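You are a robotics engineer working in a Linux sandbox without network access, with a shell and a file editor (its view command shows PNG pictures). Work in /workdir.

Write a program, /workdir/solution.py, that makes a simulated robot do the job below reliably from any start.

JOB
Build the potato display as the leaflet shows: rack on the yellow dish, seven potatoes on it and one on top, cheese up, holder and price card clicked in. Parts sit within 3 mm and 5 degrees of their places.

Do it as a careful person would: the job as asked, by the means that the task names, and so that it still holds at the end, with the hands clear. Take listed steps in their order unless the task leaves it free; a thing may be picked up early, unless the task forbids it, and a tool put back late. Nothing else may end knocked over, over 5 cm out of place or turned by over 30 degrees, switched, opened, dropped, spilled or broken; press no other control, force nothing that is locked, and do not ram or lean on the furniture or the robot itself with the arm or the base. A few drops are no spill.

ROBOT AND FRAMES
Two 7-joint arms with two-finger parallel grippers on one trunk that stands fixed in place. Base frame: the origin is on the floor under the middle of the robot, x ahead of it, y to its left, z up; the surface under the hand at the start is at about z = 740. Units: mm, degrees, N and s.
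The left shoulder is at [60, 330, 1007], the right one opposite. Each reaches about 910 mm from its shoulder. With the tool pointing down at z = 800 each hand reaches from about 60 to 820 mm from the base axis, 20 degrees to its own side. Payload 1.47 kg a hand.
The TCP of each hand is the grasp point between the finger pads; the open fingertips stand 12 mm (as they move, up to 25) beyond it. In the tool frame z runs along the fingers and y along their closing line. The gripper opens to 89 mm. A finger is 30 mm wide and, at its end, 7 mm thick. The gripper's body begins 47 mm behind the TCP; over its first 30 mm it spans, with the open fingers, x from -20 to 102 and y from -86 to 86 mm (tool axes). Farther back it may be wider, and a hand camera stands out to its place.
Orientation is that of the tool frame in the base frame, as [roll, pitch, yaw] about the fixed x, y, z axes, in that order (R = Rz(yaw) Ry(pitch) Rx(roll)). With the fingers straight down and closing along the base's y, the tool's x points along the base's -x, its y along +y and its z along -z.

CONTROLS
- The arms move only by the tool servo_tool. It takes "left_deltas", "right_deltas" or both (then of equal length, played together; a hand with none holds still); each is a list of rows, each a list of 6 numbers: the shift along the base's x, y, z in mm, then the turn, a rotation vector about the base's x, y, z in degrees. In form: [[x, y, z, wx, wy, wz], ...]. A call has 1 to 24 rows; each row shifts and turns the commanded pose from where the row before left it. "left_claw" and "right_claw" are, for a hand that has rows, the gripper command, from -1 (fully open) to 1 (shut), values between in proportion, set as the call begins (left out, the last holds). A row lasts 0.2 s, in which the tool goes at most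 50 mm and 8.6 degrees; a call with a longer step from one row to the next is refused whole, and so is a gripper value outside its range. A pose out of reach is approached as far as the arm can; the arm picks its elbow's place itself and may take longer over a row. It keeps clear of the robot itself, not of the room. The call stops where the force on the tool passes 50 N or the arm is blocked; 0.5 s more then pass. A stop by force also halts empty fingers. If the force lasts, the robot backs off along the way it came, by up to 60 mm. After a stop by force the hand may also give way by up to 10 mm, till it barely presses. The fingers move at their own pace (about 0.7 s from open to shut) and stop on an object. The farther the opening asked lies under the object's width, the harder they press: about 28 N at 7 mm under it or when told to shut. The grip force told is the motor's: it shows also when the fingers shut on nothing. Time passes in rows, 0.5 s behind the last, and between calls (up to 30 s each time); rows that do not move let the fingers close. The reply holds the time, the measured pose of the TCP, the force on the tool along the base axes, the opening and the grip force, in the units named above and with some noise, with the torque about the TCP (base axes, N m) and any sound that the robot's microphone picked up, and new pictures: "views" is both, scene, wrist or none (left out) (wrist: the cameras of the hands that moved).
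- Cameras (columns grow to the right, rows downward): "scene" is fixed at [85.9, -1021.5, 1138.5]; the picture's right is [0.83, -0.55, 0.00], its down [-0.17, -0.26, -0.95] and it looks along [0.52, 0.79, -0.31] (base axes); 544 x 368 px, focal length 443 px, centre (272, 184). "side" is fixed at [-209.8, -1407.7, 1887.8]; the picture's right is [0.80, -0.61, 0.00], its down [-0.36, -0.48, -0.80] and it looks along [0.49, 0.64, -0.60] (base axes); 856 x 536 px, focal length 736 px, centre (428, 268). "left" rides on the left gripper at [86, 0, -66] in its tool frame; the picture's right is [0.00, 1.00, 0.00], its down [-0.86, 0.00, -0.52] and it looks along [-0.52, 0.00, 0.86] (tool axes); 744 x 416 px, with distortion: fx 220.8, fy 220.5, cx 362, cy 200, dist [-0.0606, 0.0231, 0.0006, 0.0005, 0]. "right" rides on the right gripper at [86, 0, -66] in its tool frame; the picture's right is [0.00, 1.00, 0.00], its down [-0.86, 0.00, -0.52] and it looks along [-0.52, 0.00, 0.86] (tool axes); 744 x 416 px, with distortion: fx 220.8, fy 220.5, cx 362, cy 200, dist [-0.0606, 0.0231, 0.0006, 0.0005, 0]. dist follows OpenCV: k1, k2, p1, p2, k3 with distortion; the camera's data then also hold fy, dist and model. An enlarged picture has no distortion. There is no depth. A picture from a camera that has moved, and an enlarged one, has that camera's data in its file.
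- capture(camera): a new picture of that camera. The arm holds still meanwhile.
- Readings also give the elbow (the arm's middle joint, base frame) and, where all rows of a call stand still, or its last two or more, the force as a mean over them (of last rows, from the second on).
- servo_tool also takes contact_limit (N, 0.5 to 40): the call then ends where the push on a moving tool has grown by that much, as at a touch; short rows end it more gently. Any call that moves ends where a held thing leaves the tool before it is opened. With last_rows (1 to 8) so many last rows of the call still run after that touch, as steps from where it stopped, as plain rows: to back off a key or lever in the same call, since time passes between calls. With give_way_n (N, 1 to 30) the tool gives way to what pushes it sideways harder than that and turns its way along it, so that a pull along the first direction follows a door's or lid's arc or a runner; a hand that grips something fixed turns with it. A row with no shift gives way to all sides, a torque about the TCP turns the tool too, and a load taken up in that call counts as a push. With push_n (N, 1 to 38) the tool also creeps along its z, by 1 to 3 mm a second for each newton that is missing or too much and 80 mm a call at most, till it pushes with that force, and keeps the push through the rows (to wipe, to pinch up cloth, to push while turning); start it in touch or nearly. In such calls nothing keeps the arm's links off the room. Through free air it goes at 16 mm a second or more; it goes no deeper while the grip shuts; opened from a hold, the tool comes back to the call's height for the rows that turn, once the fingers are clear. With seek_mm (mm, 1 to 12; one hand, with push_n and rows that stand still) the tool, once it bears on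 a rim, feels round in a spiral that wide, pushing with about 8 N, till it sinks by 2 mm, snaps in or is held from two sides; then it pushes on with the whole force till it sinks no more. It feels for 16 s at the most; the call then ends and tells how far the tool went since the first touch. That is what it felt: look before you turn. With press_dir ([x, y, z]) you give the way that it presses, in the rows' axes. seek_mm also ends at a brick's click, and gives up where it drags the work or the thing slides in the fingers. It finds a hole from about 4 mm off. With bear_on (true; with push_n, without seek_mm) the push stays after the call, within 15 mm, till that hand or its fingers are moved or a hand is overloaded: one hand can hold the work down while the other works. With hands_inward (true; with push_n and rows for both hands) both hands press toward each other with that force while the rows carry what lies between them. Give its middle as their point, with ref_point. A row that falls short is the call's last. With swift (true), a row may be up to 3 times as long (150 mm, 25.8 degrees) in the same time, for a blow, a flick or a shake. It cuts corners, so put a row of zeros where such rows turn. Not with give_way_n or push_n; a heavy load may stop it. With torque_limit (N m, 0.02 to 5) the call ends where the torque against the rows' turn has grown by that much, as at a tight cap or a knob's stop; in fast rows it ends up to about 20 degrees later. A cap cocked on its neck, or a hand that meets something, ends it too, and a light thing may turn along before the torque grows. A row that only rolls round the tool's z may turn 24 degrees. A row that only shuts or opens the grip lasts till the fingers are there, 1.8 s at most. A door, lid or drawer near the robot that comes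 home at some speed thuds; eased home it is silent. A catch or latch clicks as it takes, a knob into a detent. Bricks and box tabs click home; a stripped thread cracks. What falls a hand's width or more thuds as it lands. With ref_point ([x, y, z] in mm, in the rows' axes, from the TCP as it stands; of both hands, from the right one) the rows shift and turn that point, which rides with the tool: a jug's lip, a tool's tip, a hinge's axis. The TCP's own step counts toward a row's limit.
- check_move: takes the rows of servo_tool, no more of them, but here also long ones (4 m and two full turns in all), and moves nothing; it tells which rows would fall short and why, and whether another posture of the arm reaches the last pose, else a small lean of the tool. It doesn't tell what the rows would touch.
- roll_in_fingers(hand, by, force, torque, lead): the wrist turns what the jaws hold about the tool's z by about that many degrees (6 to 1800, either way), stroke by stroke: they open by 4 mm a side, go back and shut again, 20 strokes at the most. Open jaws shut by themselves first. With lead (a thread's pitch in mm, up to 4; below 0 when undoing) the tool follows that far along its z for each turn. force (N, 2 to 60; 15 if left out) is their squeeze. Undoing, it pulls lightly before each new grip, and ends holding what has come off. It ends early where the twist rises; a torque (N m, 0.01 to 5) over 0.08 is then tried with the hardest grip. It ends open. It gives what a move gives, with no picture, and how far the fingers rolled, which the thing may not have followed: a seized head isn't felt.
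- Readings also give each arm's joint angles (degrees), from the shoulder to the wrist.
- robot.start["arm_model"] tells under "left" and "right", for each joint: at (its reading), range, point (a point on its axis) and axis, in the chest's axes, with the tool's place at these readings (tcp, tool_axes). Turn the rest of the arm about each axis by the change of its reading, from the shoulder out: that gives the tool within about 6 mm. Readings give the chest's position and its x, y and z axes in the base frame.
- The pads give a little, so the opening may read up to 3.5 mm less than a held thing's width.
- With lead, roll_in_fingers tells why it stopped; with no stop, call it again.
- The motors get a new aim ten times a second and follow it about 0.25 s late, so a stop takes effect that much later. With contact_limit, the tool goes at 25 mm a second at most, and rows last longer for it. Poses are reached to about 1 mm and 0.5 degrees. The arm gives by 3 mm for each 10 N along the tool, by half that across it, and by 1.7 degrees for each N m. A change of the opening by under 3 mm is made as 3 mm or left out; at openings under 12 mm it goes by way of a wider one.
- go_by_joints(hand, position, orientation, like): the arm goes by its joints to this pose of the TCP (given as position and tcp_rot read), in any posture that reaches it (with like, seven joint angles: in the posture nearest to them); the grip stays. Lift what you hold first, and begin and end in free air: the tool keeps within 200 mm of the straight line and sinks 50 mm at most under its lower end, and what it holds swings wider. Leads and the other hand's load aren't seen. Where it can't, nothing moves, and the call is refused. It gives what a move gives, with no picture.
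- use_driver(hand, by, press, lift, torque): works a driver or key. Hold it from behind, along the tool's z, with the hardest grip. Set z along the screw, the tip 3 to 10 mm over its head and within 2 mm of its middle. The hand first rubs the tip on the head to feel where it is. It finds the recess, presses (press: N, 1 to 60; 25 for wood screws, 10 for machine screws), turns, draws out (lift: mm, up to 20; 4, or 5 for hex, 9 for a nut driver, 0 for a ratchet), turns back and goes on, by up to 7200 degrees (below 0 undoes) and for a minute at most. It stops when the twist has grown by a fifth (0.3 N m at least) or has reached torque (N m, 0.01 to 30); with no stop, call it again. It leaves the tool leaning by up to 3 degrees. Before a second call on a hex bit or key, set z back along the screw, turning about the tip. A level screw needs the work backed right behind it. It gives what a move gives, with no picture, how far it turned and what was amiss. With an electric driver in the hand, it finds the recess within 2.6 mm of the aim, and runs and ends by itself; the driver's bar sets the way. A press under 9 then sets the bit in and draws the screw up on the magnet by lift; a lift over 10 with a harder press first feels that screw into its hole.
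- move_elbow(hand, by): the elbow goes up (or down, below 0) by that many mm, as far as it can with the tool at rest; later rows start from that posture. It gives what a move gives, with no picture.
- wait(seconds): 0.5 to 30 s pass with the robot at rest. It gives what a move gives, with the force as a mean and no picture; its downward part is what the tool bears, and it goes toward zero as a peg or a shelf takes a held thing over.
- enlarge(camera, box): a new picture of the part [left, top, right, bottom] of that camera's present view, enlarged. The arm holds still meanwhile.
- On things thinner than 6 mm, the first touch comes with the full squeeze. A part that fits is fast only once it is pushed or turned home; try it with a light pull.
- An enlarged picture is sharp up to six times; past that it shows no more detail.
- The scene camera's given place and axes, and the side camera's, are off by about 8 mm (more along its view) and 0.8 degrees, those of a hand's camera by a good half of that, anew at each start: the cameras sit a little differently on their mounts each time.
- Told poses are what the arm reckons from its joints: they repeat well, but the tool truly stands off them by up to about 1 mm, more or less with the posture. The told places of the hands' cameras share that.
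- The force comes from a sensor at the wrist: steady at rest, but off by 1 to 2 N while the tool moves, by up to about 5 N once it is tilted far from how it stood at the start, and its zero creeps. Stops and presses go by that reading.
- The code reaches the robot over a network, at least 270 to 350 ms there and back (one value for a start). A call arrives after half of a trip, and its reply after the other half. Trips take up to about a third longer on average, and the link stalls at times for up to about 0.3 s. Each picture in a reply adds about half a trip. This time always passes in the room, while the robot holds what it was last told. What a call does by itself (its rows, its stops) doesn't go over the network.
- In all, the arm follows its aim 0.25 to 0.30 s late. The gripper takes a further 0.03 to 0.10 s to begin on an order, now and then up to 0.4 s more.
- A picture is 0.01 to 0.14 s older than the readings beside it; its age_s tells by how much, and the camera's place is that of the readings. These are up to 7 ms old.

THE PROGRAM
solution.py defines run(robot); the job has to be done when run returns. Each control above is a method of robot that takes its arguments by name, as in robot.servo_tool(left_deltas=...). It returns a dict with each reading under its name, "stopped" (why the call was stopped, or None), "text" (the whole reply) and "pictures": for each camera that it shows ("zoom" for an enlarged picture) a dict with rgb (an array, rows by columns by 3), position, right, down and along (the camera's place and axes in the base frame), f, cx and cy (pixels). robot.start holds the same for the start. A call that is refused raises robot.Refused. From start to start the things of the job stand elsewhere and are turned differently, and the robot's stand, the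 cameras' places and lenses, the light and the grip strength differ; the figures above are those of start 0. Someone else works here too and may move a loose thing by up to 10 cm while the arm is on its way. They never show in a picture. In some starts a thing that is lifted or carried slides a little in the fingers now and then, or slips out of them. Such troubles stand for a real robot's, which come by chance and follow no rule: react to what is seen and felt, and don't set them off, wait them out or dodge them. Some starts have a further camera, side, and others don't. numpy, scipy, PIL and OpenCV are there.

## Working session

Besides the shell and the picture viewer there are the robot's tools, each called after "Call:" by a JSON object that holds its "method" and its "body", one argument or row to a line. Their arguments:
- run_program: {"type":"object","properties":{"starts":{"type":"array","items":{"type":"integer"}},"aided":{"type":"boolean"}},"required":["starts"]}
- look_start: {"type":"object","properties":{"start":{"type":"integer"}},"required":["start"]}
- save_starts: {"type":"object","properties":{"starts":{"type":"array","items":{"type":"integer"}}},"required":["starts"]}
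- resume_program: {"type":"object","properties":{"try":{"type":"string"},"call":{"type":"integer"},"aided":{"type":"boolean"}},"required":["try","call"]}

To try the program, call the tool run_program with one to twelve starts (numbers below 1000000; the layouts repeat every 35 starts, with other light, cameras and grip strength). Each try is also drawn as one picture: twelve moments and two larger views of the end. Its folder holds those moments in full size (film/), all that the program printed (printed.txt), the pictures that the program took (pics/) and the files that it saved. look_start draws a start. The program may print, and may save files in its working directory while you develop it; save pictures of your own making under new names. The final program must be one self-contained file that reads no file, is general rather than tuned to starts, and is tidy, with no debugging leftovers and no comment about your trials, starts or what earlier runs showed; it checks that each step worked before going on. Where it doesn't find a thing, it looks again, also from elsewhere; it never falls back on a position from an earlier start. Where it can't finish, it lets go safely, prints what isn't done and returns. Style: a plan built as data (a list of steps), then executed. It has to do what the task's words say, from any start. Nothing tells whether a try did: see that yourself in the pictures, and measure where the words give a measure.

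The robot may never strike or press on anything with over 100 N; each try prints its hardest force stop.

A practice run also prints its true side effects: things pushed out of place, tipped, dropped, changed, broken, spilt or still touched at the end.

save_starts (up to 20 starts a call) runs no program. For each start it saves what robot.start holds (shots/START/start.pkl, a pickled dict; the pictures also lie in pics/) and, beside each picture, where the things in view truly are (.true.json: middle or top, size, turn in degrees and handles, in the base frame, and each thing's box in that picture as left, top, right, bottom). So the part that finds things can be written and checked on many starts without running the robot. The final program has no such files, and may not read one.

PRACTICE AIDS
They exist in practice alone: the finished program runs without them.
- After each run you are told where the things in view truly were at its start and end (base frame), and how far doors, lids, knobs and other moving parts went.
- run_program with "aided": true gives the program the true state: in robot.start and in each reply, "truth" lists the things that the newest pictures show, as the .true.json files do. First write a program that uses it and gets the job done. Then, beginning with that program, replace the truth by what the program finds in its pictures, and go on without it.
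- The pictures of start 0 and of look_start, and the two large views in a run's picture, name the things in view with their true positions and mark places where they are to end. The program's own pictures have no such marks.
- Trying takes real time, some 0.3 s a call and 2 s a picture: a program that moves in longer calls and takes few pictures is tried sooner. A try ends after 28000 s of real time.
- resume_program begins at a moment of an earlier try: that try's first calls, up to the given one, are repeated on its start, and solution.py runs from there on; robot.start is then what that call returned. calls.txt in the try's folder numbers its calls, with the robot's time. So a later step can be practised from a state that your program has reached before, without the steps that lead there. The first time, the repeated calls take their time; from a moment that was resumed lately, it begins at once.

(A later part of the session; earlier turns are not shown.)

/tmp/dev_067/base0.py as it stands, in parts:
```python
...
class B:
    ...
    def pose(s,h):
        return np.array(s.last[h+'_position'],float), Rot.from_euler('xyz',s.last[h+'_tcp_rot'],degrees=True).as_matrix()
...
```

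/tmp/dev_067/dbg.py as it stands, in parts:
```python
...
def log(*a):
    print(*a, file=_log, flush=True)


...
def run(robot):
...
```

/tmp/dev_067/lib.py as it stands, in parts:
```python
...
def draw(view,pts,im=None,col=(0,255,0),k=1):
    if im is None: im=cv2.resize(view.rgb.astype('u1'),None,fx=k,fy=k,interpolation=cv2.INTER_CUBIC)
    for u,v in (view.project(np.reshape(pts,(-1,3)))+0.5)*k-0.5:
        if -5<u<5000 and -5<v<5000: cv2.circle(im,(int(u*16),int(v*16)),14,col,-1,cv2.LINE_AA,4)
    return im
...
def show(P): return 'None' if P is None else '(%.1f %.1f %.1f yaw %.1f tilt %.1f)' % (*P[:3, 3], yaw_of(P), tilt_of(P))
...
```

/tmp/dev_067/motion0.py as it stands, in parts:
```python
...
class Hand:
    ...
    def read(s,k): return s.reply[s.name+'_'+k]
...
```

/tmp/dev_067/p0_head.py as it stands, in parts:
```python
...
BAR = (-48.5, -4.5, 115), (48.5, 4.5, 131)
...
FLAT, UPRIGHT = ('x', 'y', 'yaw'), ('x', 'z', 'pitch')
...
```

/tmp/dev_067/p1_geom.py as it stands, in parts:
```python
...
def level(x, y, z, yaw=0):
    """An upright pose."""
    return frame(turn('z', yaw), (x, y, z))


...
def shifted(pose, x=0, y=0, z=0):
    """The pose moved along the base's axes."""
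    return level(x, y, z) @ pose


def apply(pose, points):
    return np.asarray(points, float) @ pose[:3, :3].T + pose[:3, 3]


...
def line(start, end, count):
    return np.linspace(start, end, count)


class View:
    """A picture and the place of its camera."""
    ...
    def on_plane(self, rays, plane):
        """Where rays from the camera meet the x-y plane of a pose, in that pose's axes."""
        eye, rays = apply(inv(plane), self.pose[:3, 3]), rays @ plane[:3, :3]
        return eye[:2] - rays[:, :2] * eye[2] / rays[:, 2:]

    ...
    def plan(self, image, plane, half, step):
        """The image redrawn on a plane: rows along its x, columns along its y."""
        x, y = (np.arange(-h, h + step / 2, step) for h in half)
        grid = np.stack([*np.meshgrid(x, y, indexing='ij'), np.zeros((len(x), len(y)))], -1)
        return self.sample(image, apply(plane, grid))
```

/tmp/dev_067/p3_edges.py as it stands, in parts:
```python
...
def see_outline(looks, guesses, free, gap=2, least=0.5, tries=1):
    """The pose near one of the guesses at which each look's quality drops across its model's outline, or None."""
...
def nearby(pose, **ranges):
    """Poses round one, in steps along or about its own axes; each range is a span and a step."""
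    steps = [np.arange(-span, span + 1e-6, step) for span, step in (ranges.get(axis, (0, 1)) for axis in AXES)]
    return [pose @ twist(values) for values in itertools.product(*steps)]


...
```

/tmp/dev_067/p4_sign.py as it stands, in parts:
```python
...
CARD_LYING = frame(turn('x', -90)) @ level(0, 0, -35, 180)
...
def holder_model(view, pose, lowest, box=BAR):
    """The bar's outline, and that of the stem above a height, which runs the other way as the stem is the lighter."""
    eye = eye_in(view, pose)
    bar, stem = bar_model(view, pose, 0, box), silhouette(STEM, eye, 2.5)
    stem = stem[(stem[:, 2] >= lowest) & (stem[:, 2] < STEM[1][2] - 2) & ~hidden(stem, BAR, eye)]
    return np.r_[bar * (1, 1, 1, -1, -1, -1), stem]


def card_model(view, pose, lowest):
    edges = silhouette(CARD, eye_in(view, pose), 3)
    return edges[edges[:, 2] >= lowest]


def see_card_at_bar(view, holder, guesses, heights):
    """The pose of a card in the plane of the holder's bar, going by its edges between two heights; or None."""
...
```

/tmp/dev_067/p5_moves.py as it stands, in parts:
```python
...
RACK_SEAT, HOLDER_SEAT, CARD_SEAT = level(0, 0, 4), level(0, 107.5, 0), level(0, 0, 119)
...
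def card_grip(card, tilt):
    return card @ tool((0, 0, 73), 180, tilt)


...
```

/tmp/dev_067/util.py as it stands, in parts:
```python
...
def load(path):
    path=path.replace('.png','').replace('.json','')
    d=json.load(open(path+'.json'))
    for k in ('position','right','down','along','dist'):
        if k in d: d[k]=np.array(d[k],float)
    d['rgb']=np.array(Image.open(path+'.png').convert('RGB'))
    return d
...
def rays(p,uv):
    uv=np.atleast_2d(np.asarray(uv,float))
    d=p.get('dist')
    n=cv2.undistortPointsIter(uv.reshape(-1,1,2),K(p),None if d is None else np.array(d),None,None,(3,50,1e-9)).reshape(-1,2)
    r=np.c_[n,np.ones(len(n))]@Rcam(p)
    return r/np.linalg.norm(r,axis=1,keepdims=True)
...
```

View /workdir/runs/067_start313/pics/749_zoom.png

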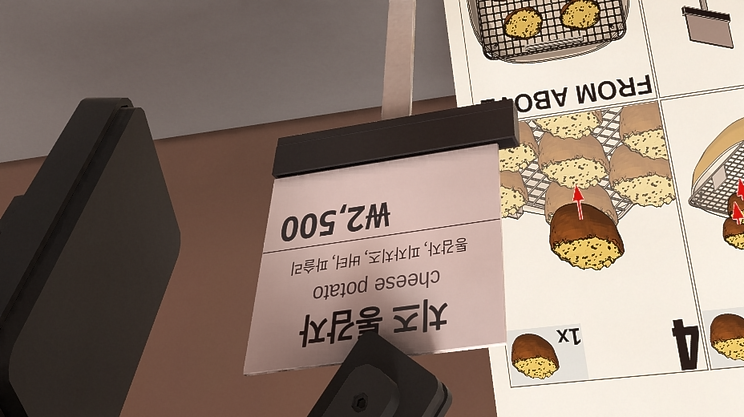

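```bash
cd /workdir/dev; cat > /tmp/s1.py <<'E'
from lib import *
import re, pickle
# slides over all logged runs
rows=collections.defaultdict(list)
for f in sorted(glob.glob('../runs/*/log.txt')):
    for l in open(f):
        m=re.match(r'\s+in hand (\w+) (\[.*\])',l)
        if m: rows[m[1]].append((f.split('/')[2],eval(m[2])))
for n,R in rows.items():
    d=np.array([norm(r[1][:3]) for r in R]); a=np.array([norm(r[1][3:]) for r in R])
    print(n,len(R),'>2mm',(d>2).sum(),'>4',(d>4).sum(),'>8',(d>8).sum(),'ang>3',(a>3).sum())
    for k in np.argsort(-d)[:8]: print('    ',R[k])
import subprocess
print(subprocess.run("grep -h 'not seen in the fingers' ../runs/*/printed.txt | sort | uniq -c; grep -l 'not seen in the fingers' ../runs/*/printed.txt",shell=True,capture_output=True,text=True).stdout)
# the failed picture
q=json.load(open('../runs/068_start313/132_lineupcard_lz.json'))
mount=np.array(q['h_left']['mount']); holder=np.array(q['job']['holder'])
p=json.load(open('../runs/067_start313/pics/749_zoom.json')); p['rgb']=np.array(Image.open('../runs/067_start313/pics/749_zoom.png').convert('RGB'))
v=View(p,mount)
bar=see_outline([(v,holder_model(v,holder,95,BAR),lightness)],nearby(holder,x=(9,1.5),z=(9,1.5)),UPRIGHT); print('bar',show(bar))
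exp=shifted(bar@CARD_SEAT,z=30)
for hs in ((0,55),(0,71),(10,71)):
    v=View(p,mount)
    c=see_card_at_bar(v,bar,nearby(shifted(exp,z=-10),x=(16,2),z=(16,2),pitch=(12,1.5)),hs)
    print(hs,show(c), None if c is None else np.round((inv(exp)@c)[:3,3],1))
v=View(p,mount); im=draw(v,apply(c,card_model(v,c,0)[:,:3]),k=2); im=draw(v,apply(exp,card_model(v,exp,0)[:,:3]),im,(255,0,0),k=2); Image.fromarray(im).save('/tmp/v.png')
E
./py /tmp/s1.py
```

```text
rack 541 >2mm 164 >4 17 >8 4 ang>3 0
     ('058_start265', [-1.2, -0.7, -9.9, -0.7, 1.6, -0.3])
     ('046_start217', [1.1, -2.1, -8.8, -0.2, -1.3, 0.1])
     ('025_start123', [0.8, -1.0, -8.4, -0.2, -1.1, 0.1])
     ('053_start57', [1.0, -0.3, -8.2, -0.4, -1.3, 0.3])
     ('018_start38', [0.4, 0.5, -7.9, -0.0, -1.0, 0.0])
     ('046_start215', [1.1, -0.0, -7.8, -0.3, -1.2, 0.3])
     ('025_start107', [1.0, -0.7, -6.8, -0.2, -1.0, 0.2])
     ('017_start1', [1.0, -0.1, -6.2, -0.2, -1.2, 0.4])
potato 1396 >2mm 6 >4 0 >8 0 ang>3 83
     ('055_start153', [1.6, 0.8, -1.5, -3.5, 1.6, -4.0])
     ('060_start282', [1.7, -0.0, -1.5, -3.2, 1.5, -4.1])
     ('013_start2', [1.1, 1.8, -0.7, -3.2, 1.7, -4.6])
     ('025_start123', [1.8, -0.5, -1.1, -2.7, 1.6, -3.6])
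     ('049_start219', [1.4, 1.0, -1.3, -3.2, 1.7, -3.4])
     ('044_start194', [1.9, 0.8, 0.4, -0.9, 0.0, -0.4])
     ('061_start298', [1.6, 0.0, -1.2, -2.9, 1.8, -3.4])
     ('025_start110', [0.5, 0.8, -1.6, -2.8, 1.5, -2.5])
holder 231 >2mm 138 >4 54 >8 25 ang>3 24
     ('046_start192', [6.6, 17.3, 2.5, 10.6, -4.7, 2.1])
     ('046_start210', [1.0, 15.9, 7.5, 11.1, 2.6, -3.5])
     ('046_start215', [0.5, 17.1, 2.4, 8.2, 0.1, -4.3])
     ('046_start212', [-3.4, 16.6, 1.3, 10.3, 2.4, -1.3])
     ('046_start214', [-0.5, 15.8, 6.0, 8.1, 0.6, -0.8])
     ('046_start216', [-1.4, 16.6, 2.0, 10.0, 1.2, -0.7])
     ('046_start218', [-0.1, 16.1, 1.9, 10.5, 0.1, 0.2])
     ('046_start210', [0.1, 15.8, 2.2, 10.2, -0.5, 0.9])
card 357 >2mm 47 >4 38 >8 22 ang>3 3
     ('046_start217', [-0.7, -0.0, 18.7, -0.0, -1.8, 0.0])
     ('053_start59', [-2.7, 0.0, 16.3, 0.0, 2.8, -0.0])
     ('044_start186', [-9.4, -0.1, -13.5, -0.0, -0.1, -0.0])
     ('044_start186', [-10.5, -0.0, -11.6, -0.0, 0.1, -0.0])
     ('044_start186', [-10.4, -0.0, -11.3, -0.0, 0.1, -0.0])
     ('044_start186', [-8.2, 0.0, -12.9, -0.0, -0.1, -0.0])
     ('044_start186', [0.8, -0.0, -15.0, -0.0, -0.2, -0.0])
     ('044_start186', [0.9, -0.0, -14.4, 0.0, -0.0, 0.0])
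      3 holder clicked in: the holder is not seen in the fingers
      3 price card clicked in: the card is not seen in the fingers
../runs/046_start211/printed.txt
../runs/046_start212/printed.txt
../runs/046_start214/printed.txt
../runs/046_start217/printed.txt
../runs/067_start313/printed.txt

bar (718.6 -110.7 816.2 yaw -89.5 tilt 1.4)
(0, 55) None None
(0, 71) (718.6 -111.1 945.4 yaw -89.5 tilt 1.4) [  2.9   0.  -19.8]
(10, 71) None NoneTraceback (most recent call last):
    m, n = a.shape[-2:]
    ^^^^
ValueError: not enough values to unpack (expected 2, got 0)

During handling of the above exception, another exception occurred:

Traceback (most recent call last):
  File "/tmp/s1.py", line 26, in <module>
    v=View(p,mount); im=draw(v,apply(c,card_model(v,c,0)[:,:3]),k=2); im=draw(v,apply(exp,card_model(v,exp,0)[:,:3]),im,(255,0,0),k=2); Image.fromarray(im).save('/tmp/v.png')
                                       ~~~~~~~~~~^^^^^^^
  File "/workdir/dev/p4_sign.py", line 59, in card_model
    edges = silhouette(CARD, eye_in(view, pose), 3)
                             ~~~~~~^^^^^^^^^^^^
  File "/workdir/dev/p4_sign.py", line 32, in eye_in
    return apply(inv(pose), view.pose[:3, 3])
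                 ~~~^^^^^^
numpy.linalg.LinAlgError: 0-dimensional array given. Array must be at least two-dimensional
```

View /tmp/v.png

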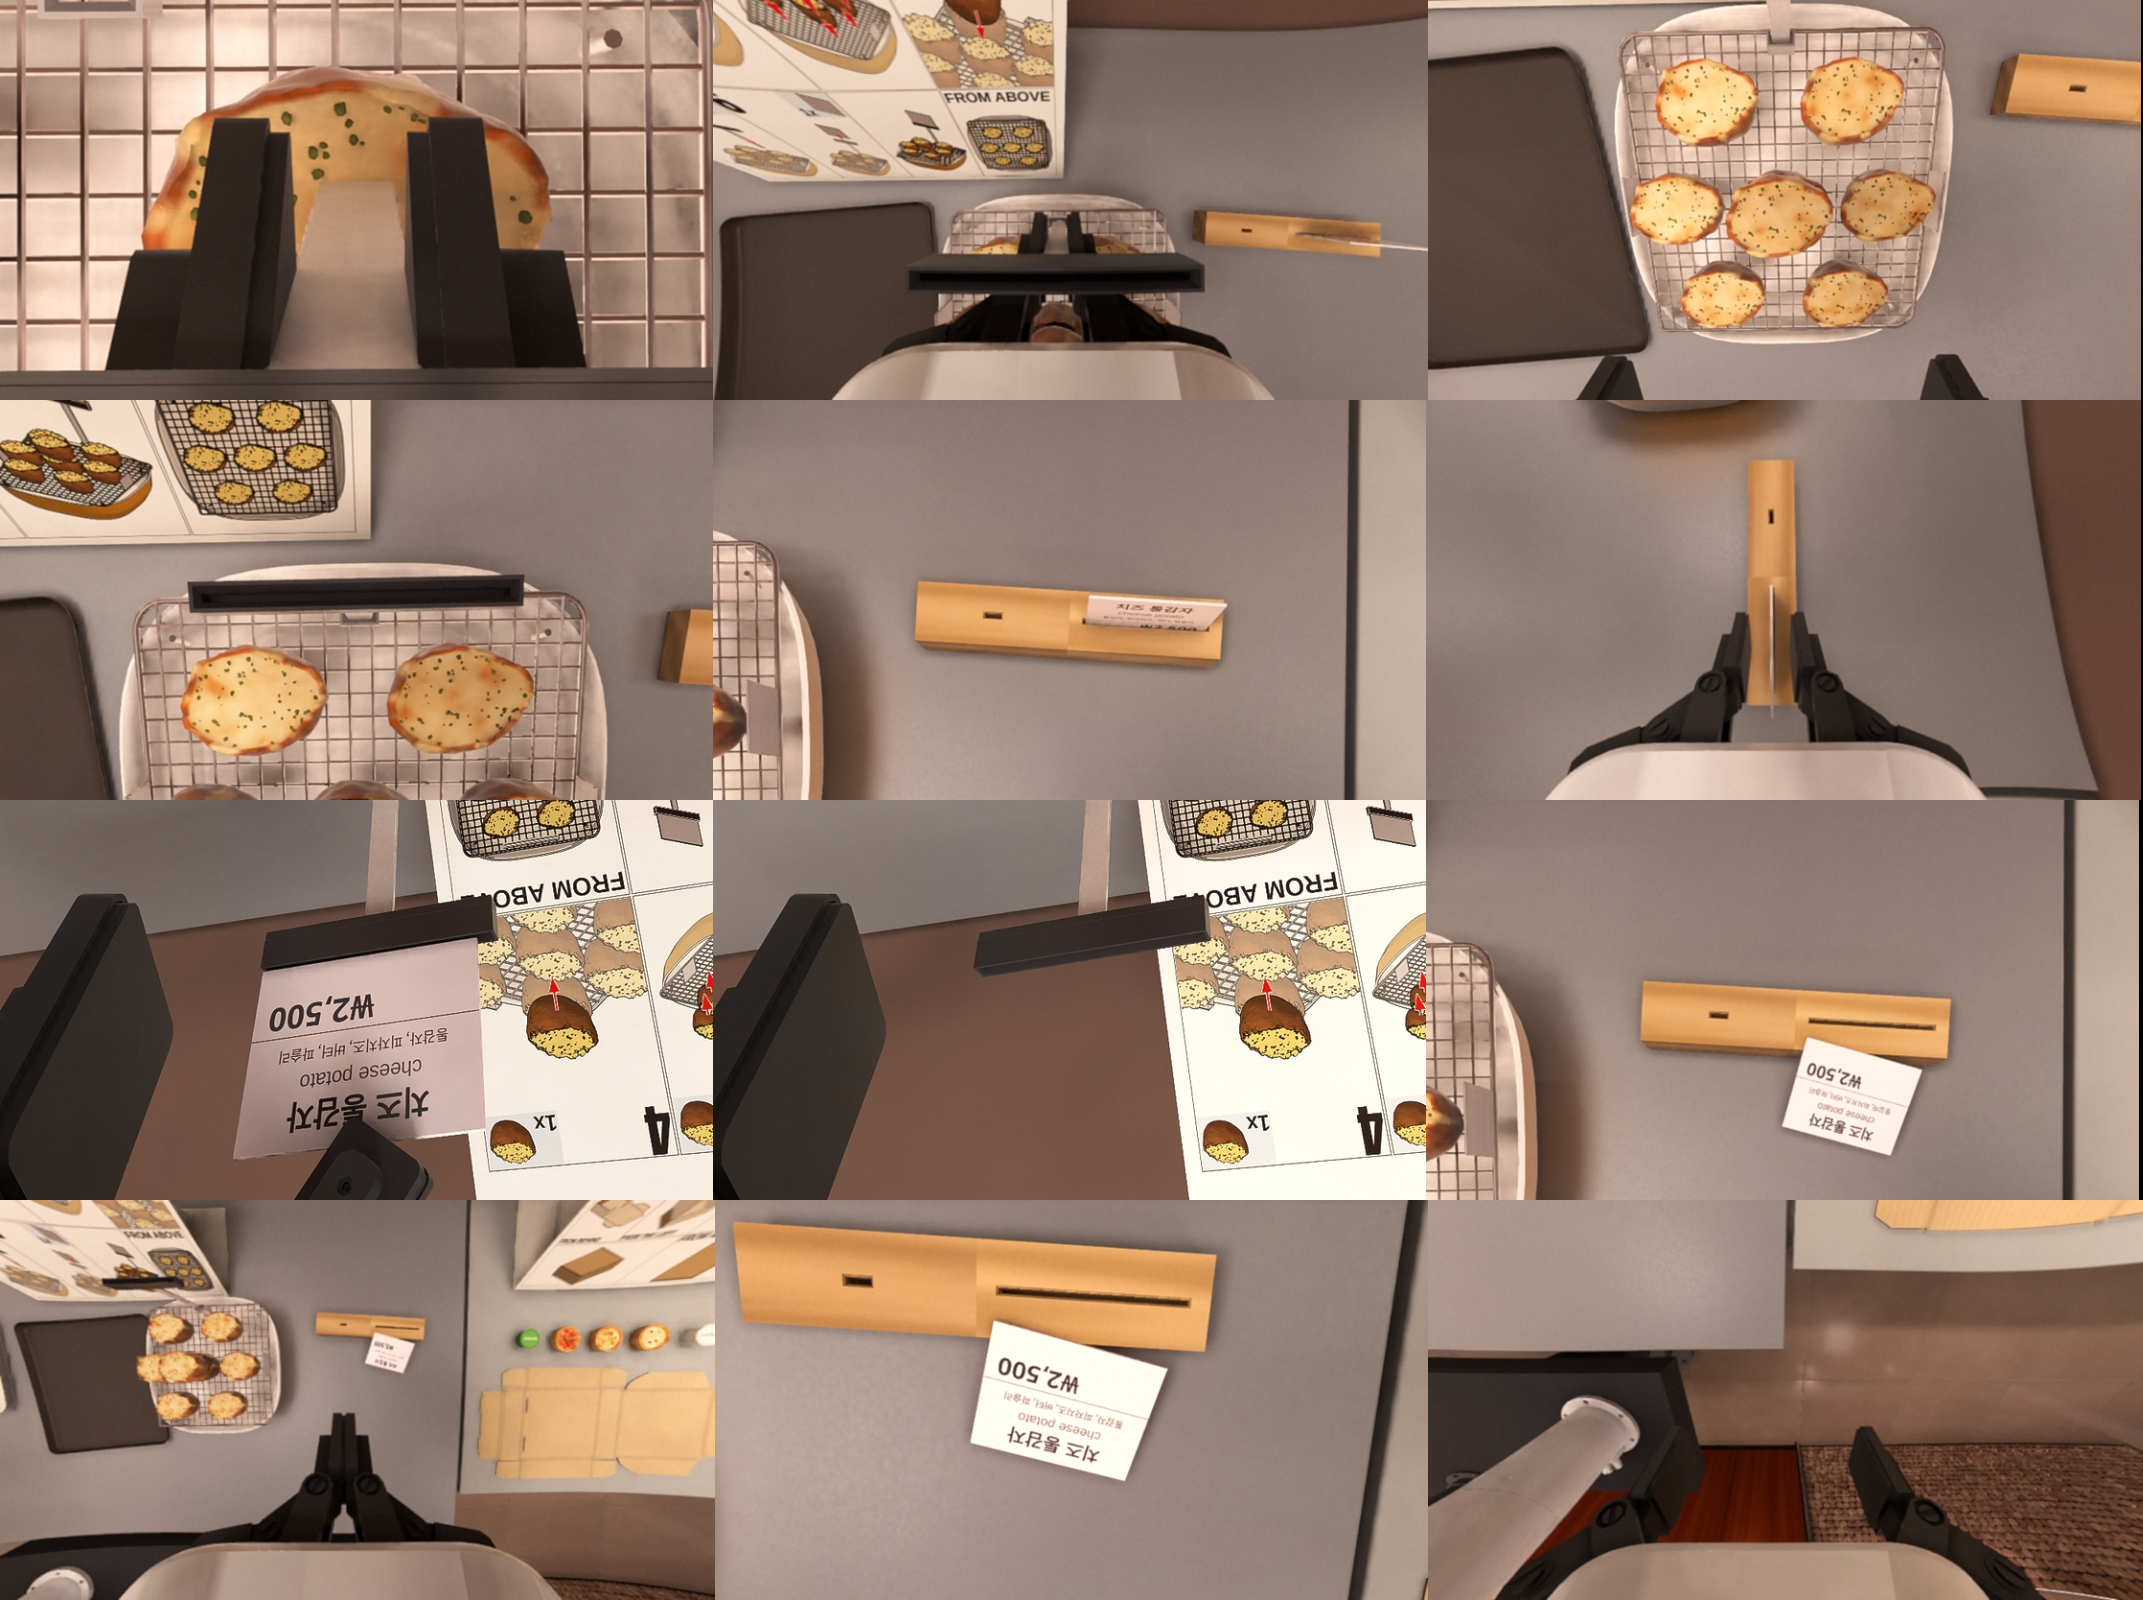

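```bash
cd /workdir/runs; awk '$1>=715 && $1<=760' 068_start313/trace.txt | cut -c1-190; cat > /tmp/s2.py <<'E'
import glob,re
import numpy as np
for f in sorted(glob.glob('/workdir/runs/*/log.txt')):
    L=open(f).read().split('\n')
    if any('DROP card' in l for l in L): continue
    for k,l in enumerate(L):
        m=re.match(r'\s+in hand card (\[.*\])',l)
        if m:
            v=eval(m[1])
            if np.linalg.norm(v[:3])>2.5 or abs(v[4])>2: print(f.split('/')[3],v,'fallen' if any('see_lying_card' in x for x in L[:k]) else '')
E
python3 /tmp/s2.py
```

```text
715 1089 takecard r 12 [673.7, -474.9, 988.9] [-180.0, -34.5, 86.4] F [0.6, -0.6, 0.8] w 24.4 [-7, 51, -42, 50, 61, 107, -121] None
716 1091 takecard r 2 [693.3, -480.0, 918.5] [-179.9, -34.7, 86.3] F [0.7, -0.2, 0.2] w 24.4 [-9, 58, -39, 49, 62, 102, -123] None
717 1092 takecard r 3 [693.5, -479.8, 852.9] [-180.0, -34.8, 86.4] F [1.4, -0.5, 0.5] w 24.4 [-6, 61, -40, 55, 64, 96, -128] None
718 1093 takecard r 1 [693.4, -480.1, 852.8] [-180.0, -34.7, 86.4] F [0.5, -0.6, 0.3] w 24.4 [-6, 61, -41, 55, 64, 96, -128] None
720 1095 takecard r 1 [693.3, -479.8, 842.5] [-180.0, -34.8, 86.4] F [0.8, -0.2, -0.1] w 24.4 [-6, 62, -40, 56, 64, 95, -129] None
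721 1096 takecard r 1 [693.1, -480.1, 842.4] [-180.0, -34.7, 86.4] F [0.9, -0.1, 0.1] w 24.4 [-6, 62, -40, 56, 64, 95, -129] None
722 1097 takecard r 1 [694.5, -480.4, 844.3] [-179.7, -35.2, 86.2] F [0.6, -0.2, 0.1] w 24.4 [-7, 62, -40, 54, 64, 96, -128] None
723 1098 takecard r 1 [694.5, -480.8, 844.5] [-179.7, -35.2, 86.2] F [0.6, -0.5, 0.1] w 24.4 [-7, 62, -40, 54, 64, 96, -128] None
724 1099 takecard r 1 [694.8, -480.7, 843.6] [180.0, -34.7, 86.9] F [0.7, -0.3, 0.1] w 24.4 [-7, 62, -40, 54, 64, 96, -129] None
725 1100 takecard r 1 [694.8, -480.6, 843.7] [180.0, -34.7, 86.9] F [0.6, -0.5, 0.1] w 24.4 [-7, 62, -40, 54, 64, 96, -129] None
726 1102 takecard r 5 [694.6, -480.1, 819.3] [179.7, -35.3, 86.7] F [0.7, -0.3, 0.2] w 24.4 [-6, 64, -39, 56, 64, 93, -130] None
727 1104 takecard r 2 [694.6, -480.5, 819.6] [179.7, -35.2, 86.7] F [0.4, -0.3, 0.2] w 2.0 [-6, 64, -39, 56, 64, 93, -130] None
728 1106 setcard r 6 [693.8, -480.9, 864.2] [179.6, -35.2, 86.7] F [0.7, -0.3, -0.2] w 2.0 [-6, 61, -42, 54, 65, 97, -128] None
729 1108 setcard r 3 [693.7, -480.4, 917.0] [179.7, -35.1, 86.6] F [0.1, -0.3, -0.1] w 2.0 [-8, 58, -41, 49, 63, 102, -124] None
730 1111 setcard r 9 [688.6, -242.6, 1037.5] [179.4, -35.3, 90.8] F [0.6, -0.4, 0.2] w 2.0 [20, 40, -45, 64, 60, 97, -108] None
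731 1113 setcard r 7 [717.2, -113.2, 1036.8] [179.5, -35.3, 90.7] F [0.8, -1.0, -0.2] w 2.0 [24, 48, -38, 50, 62, 92, -94] None
732 1114 lineupcard r 1 [716.8, -112.9, 1036.9] [179.5, -35.2, 90.7] F [0.5, -0.3, 0.3] w 2.0 [24, 47, -38, 50, 62, 92, -94] None
733 1120 lineupcard l 24 [534.7, 29.9, 1055.6] [179.9, 11.3, -166.0] F [0.0, 0.3, 0.1] w 88.8 [51, 10, -17, 92, -6, 70, -130] None
734 1121 lineupcard l 4 [556.8, -31.4, 1052.1] [-179.9, 14.6, 166.4] F [0.0, 0.1, 0.3] w 88.8 [52, 17, -16, 86, -1, 64, -157] None
735 1122 lineupcard l 1 [556.8, -31.4, 1051.8] [-179.9, 14.6, 166.6] F [0.1, 0.1, 0.0] w 88.8 [52, 17, -16, 87, -1, 64, -156] None
737 1124 lineupcard r 2 [717.5, -111.8, 1037.6] [179.2, -32.4, 90.9] F [0.7, -0.4, -0.1] w 2.0 [24, 48, -39, 48, 60, 92, -93] None
738 1126 lineupcard r 1 [717.4, -111.7, 1037.5] [179.2, -32.5, 90.9] F [0.7, -0.6, -0.3] w 2.0 [24, 48, -39, 48, 60, 92, -93] None
739 1127 lineupcard r 1 [718.6, -111.7, 1037.6] [180.0, -32.0, 90.4] F [0.7, -0.3, -0.5] w 2.0 [23, 50, -38, 45, 60, 94, -91] None
740 1128 lineupcard r 1 [718.5, -111.2, 1037.8] [179.9, -32.1, 90.5] F [0.6, -0.3, 0.3] w 2.0 [23, 50, -38, 45, 60, 94, -92] None
741 1129 lineupcard r 1 [717.6, -111.6, 1038.0] [179.9, -32.1, 90.5] F [0.7, -0.3, 0.0] w 2.0 [24, 49, -38, 45, 60, 93, -92] None
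742 1130 lineupcard r 1 [717.6, -111.8, 1037.8] [179.9, -32.1, 90.5] F [0.6, -0.2, -0.2] w 2.0 [23, 49, -38, 45, 60, 93, -92] None
743 1131 lineupcard r 1 [717.5, -111.7, 1037.8] [179.9, -32.1, 90.5] F [0.8, -0.2, -0.1] w 2.0 [23, 49, -38, 45, 60, 93, -92] None
744 1132 lineupcard l 1 [556.8, -31.4, 1051.7] [-179.9, 14.6, 166.5] F [0.0, 0.3, 0.1] w 88.8 [52, 17, -16, 87, -1, 64, -156] None
746 1134 lineupcard r 1 [718.1, -110.6, 1038.6] [-180.0, -32.1, 90.5] F [0.7, -0.4, -0.3] w 2.0 [23, 50, -38, 44, 60, 94, -91] None
747 1135 lineupcard r 1 [718.2, -110.5, 1038.8] [179.9, -32.1, 90.5] F [0.8, -0.6, -0.2] w 2.0 [23, 50, -38, 45, 60, 94, -91] None
748 1136 lineupcard r 1 [718.2, -110.6, 1038.8] [179.9, -32.1, 90.5] F [0.7, -0.4, -0.2] w 2.0 [23, 50, -38, 45, 60, 94, -91] None
749 1137 lineupcard l 1 [556.8, -31.4, 1051.7] [-179.9, 14.6, 166.5] F [-0.1, 0.2, 0.1] w 88.8 [52, 17, -16, 87, -1, 64, -156] None
751 1139 lineupcard r 1 [718.2, -110.6, 1038.8] [179.9, -32.1, 90.5] F [0.8, -0.5, -0.2] w 2.0 [23, 50, -38, 45, 60, 94, -91] None
752 1140 lineupcard r 1 [718.2, -110.6, 1038.8] [179.9, -32.1, 90.5] F [0.7, -0.8, -0.4] w 2.0 [23, 50, -38, 45, 60, 94, -91] None
753 1145 clickin r 22 [718.6, -110.9, 1011.4] [179.3, -32.1, 90.9] F [0.8, -0.9, 7.8] w 2.0 [27, 49, -42, 52, 62, 90, -96] None
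754 1147 setcard r 2 [718.4, -110.8, 1011.4] [179.3, -32.1, 90.9] F [0.8, -0.4, 0.1] w 30.0 [27, 49, -42, 52, 62, 90, -96] None
755 1149 setcard r 5 [714.0, -160.0, 1045.3] [179.3, -32.1, 90.9] F [0.5, -0.5, 0.1] w 30.0 [22, 47, -42, 49, 61, 96, -97] None
756 1150 setcard r 2 [714.4, -160.5, 1045.2] [179.3, -32.1, 90.9] F [0.8, -0.4, 0.3] w 88.8 [22, 47, -42, 49, 61, 96, -97] None
757 1152 cardsits l 1 [556.8, -31.4, 1051.7] [-179.9, 14.6, 166.6] F [-0.1, 0.2, 0.1] w 88.8 [52, 17, -16, 87, -1, 64, -156] None
759 1158 findblock l 24 [422.2, 337.9, 1075.8] [-180.0, -6.8, -27.4] F [0.1, 0.0, 0.1] w 88.8 [29, -31, -25, 127, -10, 76, -18] None
760 1160 findblock l 4 [400.2, 399.6, 1080.1] [-179.9, -10.3, 0.2] F [0.1, 0.3, -0.1] w 88.8 [19, -38, -23, 131, -14, 74, 2] None
014_start0 [0.0, -0.0, -3.1, 0.0, 0.1, 0.0] 
018_start38 [-2.8, -0.0, -3.4, -0.0, 3.1, -0.0] 
044_start186 [0.1, -0.0, -11.8, 0.0, 0.1, 0.0] 
044_start186 [-0.5, 0.0, -4.4, 0.0, 0.1, 0.0] 
044_start186 [0.4, -0.0, -6.9, 0.0, -0.4, 0.0] 
044_start186 [-0.0, 0.0, -5.6, 0.0, -0.1, 0.0] 
044_start186 [0.8, -0.0, -15.0, -0.0, -0.2, -0.0] 
044_start186 [0.2, -0.0, -5.0, -0.0, 0.4, -0.0] 
044_start186 [0.2, -0.0, -5.3, -0.0, 0.2, -0.0] 
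044_start186 [-0.3, 0.0, -12.2, -0.0, 0.5, 0.0] 
044_start186 [-3.2, -0.0, -4.9, -0.0, 0.5, -0.0] 
044_start186 [1.0, -0.0, -12.1, -0.0, -0.1, -0.0] 
044_start186 [0.9, -0.0, -14.4, 0.0, -0.0, 0.0] 
044_start186 [-0.1, -0.0, -11.6, -0.0, 0.4, 0.0] 
044_start186 [-0.3, -0.0, -11.9, 0.0, 0.3, 0.0] 
044_start186 [-0.5, -0.0, -11.6, 0.0, 0.4, 0.0] 
044_start186 [0.4, 0.0, -5.6, -0.0, -0.4, 0.0] 
044_start186 [1.4, -0.0, -7.6, -0.0, 0.2, 0.0] 
044_start186 [0.7, -0.1, -10.6, -0.0, -0.2, 0.0] 
044_start186 [-2.9, 0.1, -3.2, -0.0, -2.9, 0.0] fallen
044_start186 [0.0, 0.0, -12.0, 0.0, -0.2, 0.0] fallen
044_start186 [-2.1, 0.0, -7.8, -0.0, -0.1, -0.0] fallen
044_start186 [-10.4, -0.0, -11.3, -0.0, 0.1, -0.0] fallen
044_start186 [-8.2, 0.0, -12.9, -0.0, -0.1, -0.0] fallen
044_start186 [-10.5, -0.0, -11.6, -0.0, 0.1, -0.0] fallen
044_start186 [-8.2, 0.0, -5.4, -0.0, -0.2, -0.0] fallen
044_start186 [-9.4, -0.1, -13.5, -0.0, -0.1, -0.0] fallen
044_start190 [-1.0, 0.0, -1.9, -0.0, 2.4, 0.0] 
044_start193 [-3.0, 0.0, -1.7, 0.0, 2.6, -0.0] 
046_start217 [-0.7, -0.0, 18.7, -0.0, -1.8, 0.0] 
046_start217 [0.8, -0.0, 5.9, 0.0, 0.2, -0.0] 
046_start217 [-0.2, -0.1, 3.6, 0.0, 1.6, -0.0] 
053_start58 [-2.4, -0.0, -2.1, -0.0, 2.3, 0.0] 
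053_start59 [-2.0, 0.0, -1.6, 0.0, 1.9, -0.0] 
053_start59 [-2.7, 0.0, 16.3, 0.0, 2.8, -0.0] 
053_start59 [-0.8, 0.0, 10.5, 0.0, -0.1, 0.0] 
055_start128 [0.1, 0.1, 7.3, 0.0, -0.2, -0.0] 
055_start128 [0.2, 0.0, 11.2, 0.0, -0.1, -0.0] 
055_start128 [-0.6, 0.1, 10.6, 0.0, 0.6, -0.0] 
057_start250 [-0.6, 0.0, 1.7, -0.0, 2.5, 0.0] 
058_start254 [-3.1, 0.0, 0.4, -0.0, -0.2, 0.0] 
058_start258 [-2.4, 0.0, -2.3, -0.0, 2.5, 0.0] 
059_start271 [9.3, -0.0, -0.1, 0.0, 0.1, -0.0] 
059_start271 [-4.9, -0.1, 0.2, 0.0, 2.1, -0.0] 
060_start282 [-2.3, -0.0, -6.4, -0.0, 1.9, -0.0] fallen
061_start293 [-4.4, 0.0, -4.4, 0.0, 4.1, -0.0] 
068_start313 [-2.9, 0.0, -3.4, -0.0, 3.1, 0.0] 
```

```bash
cd /workdir/dev; grep -l see_table_edge ../runs/*/log.txt | wc -l; grep -h see_table_edge ../runs/*/log.txt | awk '{print $3,$4,$7,$10}' | sort | uniq -c | sort -k2 | head -50; cat > /tmp/s3.py <<'E'
from lib import *
p=json.load(open('../runs/067_start313/pics/782_right.json')); p['rgb']=np.array(Image.open('../runs/067_start313/pics/782_right.png').convert('RGB'))
v=View(p)
print(v.pose[:3,3])
for name,px in dict(corner=(374,156),edge_left=(20,157),end_far=(374,5),stand_corner=(258,163),stand_corner2=(290,255)).items():
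    print(name, v.on_plane(v.rays([px]),level(0,0,740)))
im=v.plan(v.rgb,level(250,-600,740),(250,350),1); im=np.nan_to_num(im).astype('u1')[::-1,::-1].copy()
for y in range(-900,-250,50): cv2.putText(im,str(y),(int(350-(y+600))-15,15),0,0.35,(255,255,0)); cv2.line(im,(int(350-(y+600)),20),(int(350-(y+600)),30),(255,255,0))
for x in range(50,500,50): cv2.putText(im,str(x),(2,int(250-(x-250))+4),0,0.35,(255,255,0))
Image.fromarray(im).save('/tmp/v.png')
E
./py /tmp/s3.py; cat lay.py | head -40
```

```text
6
      1 (197.6 -635.0 -0.0 1.00
      2 (197.7 -635.0 -0.1 0.88
      1 (197.7 -635.0 0.0 0.94
      1 (197.8 -635.0 -0.0 0.94
      1 (197.8 -635.0 0.5 0.94
      1 (197.9 -635.0 0.0 1.00
      1 (197.9 -635.0 0.8 0.94
      1 (197.9 -635.0 0.9 1.00
      1 (197.9 -635.0 1.1 1.00
      1 (198.0 -635.0 0.2 1.00
      1 (198.0 -635.0 1.0 1.00
      1 (198.2 -635.0 0.2 1.00
      1 (198.2 -635.0 0.3 1.00
      1 (198.4 -635.0 0.1 1.00
      1 (198.4 -635.0 0.5 1.00
      1 (198.5 -635.0 -0.3 1.00
      1 (198.5 -635.0 0.3 1.00
      1 (198.7 -635.0 0.1 1.00
      1 (198.7 -635.0 0.3 1.00
[ 300.8 -634.9 1020.3]
corner [[ 197.82 -651.89]]
edge_left [[ 195.86 -176.97]]
end_far [[ 355.8  -647.05]]
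stand_corner [[ 188.1  -493.61]]
stand_corner2 [[  13.91 -508.77]]
from lib import *
LAY={}
for s in range(20):
    T=truth(s); g=lambda n:[t for t in T if t['name']==n][0]
    d=g('square yellow dish'); h=g('card holder'); c=g('cheese potato price card'); k=g('potato rack')
    LAY[s]=(*d['centre'][:2],d['yaw'],k['centre'][1],*((np.array(h['centre'])+c['centre'])/2)[:2],c['yaw'])
for s,d,ky,h,c,y in ((20,(615,-128,-92),-424,(900,-260),(857,-366),-112),(21,(617,-270,-90),-569,(838,-422),(895,-522),-61),(22,(615,-180,6),-516,(812,-412),(787,-525),-103),
 (23,(481,-173,-91),-500,(874,-282),(863,-397),-96),(24,(522,-179,93),-485,(931,-235),(873,-335),-121),(25,(590,-182,-89),-488,(842,-408),(856,-522),-83),
 (26,(656,-67,-80),-411,(879,-319),(932,-421),-63),(27,(593,-155,-173),-452,(863,-281),(915,-384),-64),(28,(590,-205,-96),-541,(849,-325),(896,-430),-66),(29,(680,-113,-89),-442,(878,-299),(919,-407),-70),
 (30,(624,-153,-93),-504,(730,-466),(770,-574),-70),(31,(667,-220,-90),-556,(908,-390),(881,-502),-104),(32,(514,-163,-175),-518,(879,-372),(896,-486),-82),
 (33,(613,-114,-89),-429,(762,-358),(802,-466),-70),(34,(616,-238,-89),-533,(950,-300),(899,-404),-117)):
    LAY[s]=(*d,ky,*(np.add(h,c)/2),y)
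class H(Hand):
    def __init__(s,n): s.shoulder=np.array(SHOULDERS[n],float); s.name=n
def job_for(L):
    j=Job.__new__(Job); j.left,j.right=H('left'),H('right'); j.filled=set(); j.begun=set(); j.attempt=0; j.block_home=None; j.holder=None; j.dish_home=None
    D=level(L[0],L[1],811,wrap(L[2],90)-90)
    way=0 if j.within_reach(D) else next(w for w in range(0,200,2) if j.within_reach(D@level(0,3-w,0)))
    j.dish=D@level(0,-way,0); j.rack=j.dish@RACK_SEAT; j.block=level(L[4],L[5],768,L[6]); j.table_edge=L[3]-140; j.pull=way
    return j
TRAY={0: (576, 141), 1: (625, 152), 2: (620, 73), 3: (580, 141), 4: (596, 147), 5: (553, 161), 6: (620, 168), 7: (613, 181), 8: (530, 103), 9: (613, 204), 10: (574, 155), 11: (603, 205), 12: (615, 144), 13: (609, 162), 14: (582, 149), 15: (613, 134), 16: (542, 139), 17: (613, 163), 18: (550, 10), 19: (546, 171), 20: (600, 189), 21: (557, 34), 22: (615, 155), 23: (592, 192), 24: (639, 187), 25: (550, 138), 26: (588, 258), 27: (593, 180), 28: (611, 145), 29: (600, 194), 34: (577, 134), 30:(580,148),31:(630,98),32:(580,148),33:(580,198)}
for s in LAY: LAY[s]=(*LAY[s],*TRAY[s])
_jf=job_for
def job_for(L):
    j=_jf(L); j.tray=level(L[7],L[8],784); return j
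```

View /tmp/v.png

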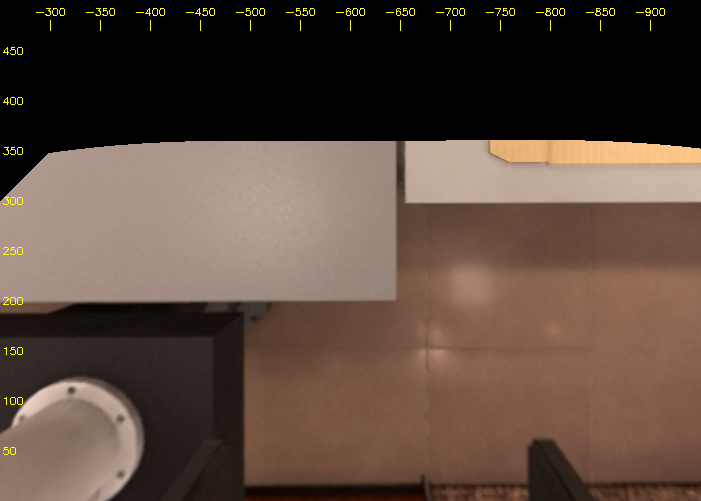

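```bash
cd /workdir/dev; cat > /tmp/s4.py <<'E'
from lib import *
import pickle
res={}
for f in sorted(glob.glob('../runs/*/0*_*w.json')):
    s=int(f.split('/')[2].split('start')[1])%35
    if s in res: continue
    T=[t for t in (json.load(open(f)).get('truth') or []) if 'kale' in t['name']]
    if len(T)>=2: res[s]=sorted(tuple(t['centre'][:2]) for t in T)
for s in sorted(res): print(s,res[s])
edge=level(198,-635,740)
for tilt in (25,35,45,55):
    card=level(210,-635,742,120-tilt)@CARD_LYING
    g=card_grip(card,tilt)
    print(tilt,'tcp',g[:3,3],'z',g[:3,2],'x',g[:3,0],'body',apply(g,[(0,0,-47),(102,0,-47),(0,0,-247)]).round())
E
./py /tmp/s4.py; grep -h "pinchcard" ../runs/060_start282/trace.txt | cut -c1-170; grep -n joints ../runs/060_start282/log.txt
```

```text
0 [(557.0, 400.0), (627.0, 400.0), (697.0, 400.0)]
1 [(557.0, 400.0), (627.0, 400.0), (697.0, 400.0)]
2 [(607.0, 350.0), (677.0, 350.0), (747.0, 350.0)]
3 [(607.0, 400.0), (677.0, 400.0), (747.0, 400.0)]
4 [(557.0, 400.0), (627.0, 400.0), (697.0, 400.0)]
5 [(557.0, 400.0), (627.0, 400.0), (697.0, 400.0)]
6 [(607.0, 400.0), (677.0, 400.0), (747.0, 400.0)]
7 [(557.0, 450.0), (627.0, 450.0), (697.0, 450.0)]
8 [(557.0, 350.0), (627.0, 350.0), (697.0, 350.0)]
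9 [(557.0, 450.0), (627.0, 450.0), (697.0, 450.0)]
10 [(557.0, 400.0), (627.0, 400.0), (697.0, 400.0)]
11 [(557.0, 450.0), (627.0, 450.0)]
12 [(557.0, 400.0), (627.0, 400.0), (697.0, 400.0)]
13 [(557.0, 400.0), (627.0, 400.0), (697.0, 400.0)]
14 [(557.0, 400.0), (627.0, 400.0), (697.0, 400.0)]
15 [(557.0, 400.0), (627.0, 400.0), (697.0, 400.0)]
16 [(557.0, 400.0), (627.0, 400.0), (697.0, 400.0)]
17 [(557.0, 400.0), (627.0, 400.0), (697.0, 400.0)]
18 [(557.0, 300.0), (627.0, 300.0), (697.0, 300.0)]
19 [(557.0, 400.0), (627.0, 400.0), (697.0, 400.0)]
20 [(557.0, 450.0), (627.0, 450.0), (697.0, 450.0)]
21 [(557.0, 300.0), (627.0, 300.0), (697.0, 300.0)]
22 [(557.0, 400.0), (627.0, 400.0), (697.0, 400.0)]
23 [(607.0, 450.0), (677.0, 450.0)]
24 [(607.0, 450.0), (677.0, 450.0)]
25 [(557.0, 400.0), (627.0, 400.0), (697.0, 400.0)]
26 [(607.0, 500.0), (677.0, 500.0)]
27 [(557.0, 450.0), (627.0, 450.0)]
28 [(557.0, 400.0), (627.0, 400.0), (697.0, 400.0)]
29 [(607.0, 450.0), (677.0, 450.0)]
31 [(607.0, 350.0), (677.0, 350.0), (747.0, 350.0)]
33 [(557.0, 450.0), (627.0, 450.0)]
34 [(607.0, 400.0), (677.0, 400.0), (747.0, 400.0)]
25 tcp [ 172.14 -638.31  742.  ] z [0.87 0.5  0.  ] x [-0.5   0.87  0.  ] body [[ 131. -662.  742.]
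 [  80. -573.  742.]
 [ -42. -762.  742.]]
35 tcp [ 172.14 -631.69  742.  ] z [0.87 0.5  0.  ] x [-0.5   0.87  0.  ] body [[ 131. -655.  742.]
 [  80. -567.  742.]
 [ -42. -755.  742.]]
45 tcp [ 173.29 -625.16  742.  ] z [0.87 0.5  0.  ] x [-0.5   0.87  0.  ] body [[ 133. -649.  742.]
 [  82. -560.  742.]
 [ -41. -749.  742.]]
55 tcp [ 175.56 -618.94  742.  ] z [0.87 0.5  0.  ] x [-0.5   0.87  0.  ] body [[ 135. -642.  742.]
 [  84. -554.  742.]
 [ -38. -742.  742.]]
131:    joints #491 767s right [-14, -26, 0, 126, 3, 70, -15] [439.6, -418.9, 1080.8] None
```

```bash
cd /workdir/runs; cat > /tmp/s2.py <<'E'
import glob,re
import numpy as np
n=0
for f in sorted(glob.glob('/workdir/runs/*/log.txt')):
    L=open(f).read().split('\n')
    if any('DROP holder' in l for l in L): continue
    for k,l in enumerate(L):
        m=re.match(r'\s+in hand holder (\[.*\])',l)
        if m:
            v=eval(m[1]); n+=1
            if abs(v[2])>2.2 or np.linalg.norm(v[:3])>5: print(f.split('/')[3],v,'fallen' if any('see_lying_holder' in x for x in L[:k]) else '')
print(n)
E
python3 /tmp/s2.py; for r in *_start*; do s=${r##*start}; m=$((s%35)); if [ $m = 26 -o $m = 18 -o $m = 21 -o $m = 29 -o $m = 23 ]; then ls $r/state_22* 2>/dev/null; fi; done; grep -h "DROPS" 04[3-6]*/solution.py 05*/solution.py | grep -v "^ \|^DROPS = \[\] " | sort | uniq -c | sort -rn | head
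```

```text
012_start0 [1.3, 3.3, -6.5, 1.7, 0.1, 0.4] 
012_start0 [0.2, -1.0, 6.0, -0.5, -0.2, -0.3] 
017_start1 [-0.2, 2.7, -6.9, 1.8, 0.1, -0.4] 
043_start175 [0.2, 3.3, -3.3, 2.1, 0.3, 0.1] 
043_start176 [0.1, 2.6, -4.0, 1.9, 0.5, -0.3] 
043_start179 [-0.2, 1.3, -5.1, 0.8, 0.2, -0.1] 
044_start185 [0.8, -1.6, -3.4, 0.2, 0.4, -0.3] 
044_start189 [-0.5, -1.1, -9.2, -0.6, -0.2, 0.7] 
044_start189 [0.1, -3.6, -4.7, -3.5, -0.4, 0.1] 
046_start192 [6.6, 17.3, 2.5, 10.6, -4.7, 2.1] 
046_start192 [4.3, 5.2, 2.1, 2.7, -2.6, 2.6] 
046_start192 [2.6, 8.0, 1.4, 3.4, -1.6, 0.5] 
046_start210 [0.1, 15.8, 2.2, 10.2, -0.5, 0.9] 
046_start210 [1.0, 15.9, 7.5, 11.1, 2.6, -3.5] 
046_start211 [-0.2, 13.6, 1.8, 8.1, 0.2, 0.0] 
046_start211 [-0.7, -0.2, 3.4, 0.4, 0.7, -0.0] 
046_start211 [-1.0, 8.8, 0.6, 4.0, 0.7, -1.1] 
046_start211 [-1.5, 8.7, 0.5, 3.8, 1.4, -1.6] 
046_start212 [-3.4, 16.6, 1.3, 10.3, 2.4, -1.3] 
046_start212 [0.4, 1.3, 3.1, 0.4, -0.5, 0.3] 
046_start213 [-0.3, 15.0, 1.7, 10.5, 0.0, -0.1] 
046_start214 [0.5, 11.4, 3.7, 8.5, -0.9, 0.8] 
046_start214 [-0.5, 15.8, 6.0, 8.1, 0.6, -0.8] 
046_start215 [-0.3, 0.7, -5.1, 0.9, 0.7, -0.2] 
046_start215 [0.5, 17.1, 2.4, 8.2, 0.1, -4.3] 
046_start216 [-1.4, 16.6, 2.0, 10.0, 1.2, -0.7] 
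046_start216 [0.0, 9.8, 1.9, 5.1, -0.1, 0.3] 
046_start216 [0.5, 10.0, 3.0, 4.9, 0.3, -0.3] 
046_start216 [0.3, 12.1, 0.9, 5.5, 0.7, -1.0] 
046_start217 [0.4, -3.5, -2.3, -1.7, -0.1, -0.4] 
046_start218 [-0.1, 16.1, 1.9, 10.5, 0.1, 0.2] 
046_start218 [-0.2, 1.3, 4.4, 1.0, -0.2, 0.5] 
046_start218 [-0.4, 2.1, 3.7, 1.7, -0.0, 0.0] 
049_start226 [-0.2, -4.8, -8.2, -2.4, 0.1, -0.1] 
053_start57 [-0.3, 0.5, -5.1, 0.2, 0.0, 0.4] 
057_start250 [-0.6, -5.4, -9.8, -3.4, 0.6, 0.3] 
057_start252 [-0.3, 4.2, -6.3, 3.0, 0.2, -0.1] 
058_start250 [0.2, 5.3, 6.5, 5.5, -0.2, 0.4] 
058_start250 [-0.5, -0.7, -11.7, 5.3, 7.7, -5.3] 
058_start261 [0.2, -1.9, -8.6, -0.5, -0.0, -0.2] 
058_start265 [-0.8, -1.8, -4.3, -0.9, 0.2, -0.1] 
059_start269 [0.4, -0.5, -2.4, 0.1, -0.2, 0.1] 
059_start273 [-0.1, 3.1, -2.7, 1.9, 0.2, -0.0] 
059_start274 [-0.4, -0.2, -6.5, 0.1, 0.2, 0.3] 
060_start282 [0.1, -3.1, -4.5, -1.2, -0.3, -0.3] 
060_start287 [0.1, 1.5, -5.9, 1.2, 0.3, 0.4] 
060_start288 [-0.4, 3.8, -2.7, 2.0, -0.1, 0.1] 
060_start291 [-0.3, 2.8, -3.2, 1.9, -0.2, 0.0] 
061_start298 [0.6, -9.3, -9.3, -5.5, 0.3, 0.3] 
061_start302 [0.1, 0.5, -9.6, 0.3, 0.3, 0.1] 
230
018_start53/state_22_call603.pkl
031_start53/state_22_call0.pkl
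032_start53/state_22_call0.pkl
034_start53/state_22_call121.pkl
044_start193/state_22_call570.pkl
049_start228/state_22_call566.pkl
053_start56/state_22_call646.pkl
053_start58/state_22_call841.pkl
053_start61/state_22_call730.pkl
053_start64/state_22_call797.pkl
055_start126/state_22_call584.pkl
055_start128/state_22_call736.pkl
058_start263/state_22_call629.pkl
059_start266/state_22_call691.pkl
059_start268/state_22_call676.pkl
059_start271/state_22_call728.pkl
059_start274/state_22_call744.pkl
060_start271/state_22_call792.pkl
061_start298/state_22_call622.pkl
061_start301/state_22_call597.pkl
061_start303/state_22_call679.pkl
064_start18/state_22_call613.pkl
      1 DROPS += [('card', lambda hand, p: apart(p, JOB[0].card_seat()) < 1.5 and p[2, 3] < JOB[0].card_seat()[2, 3] + 16)]
```

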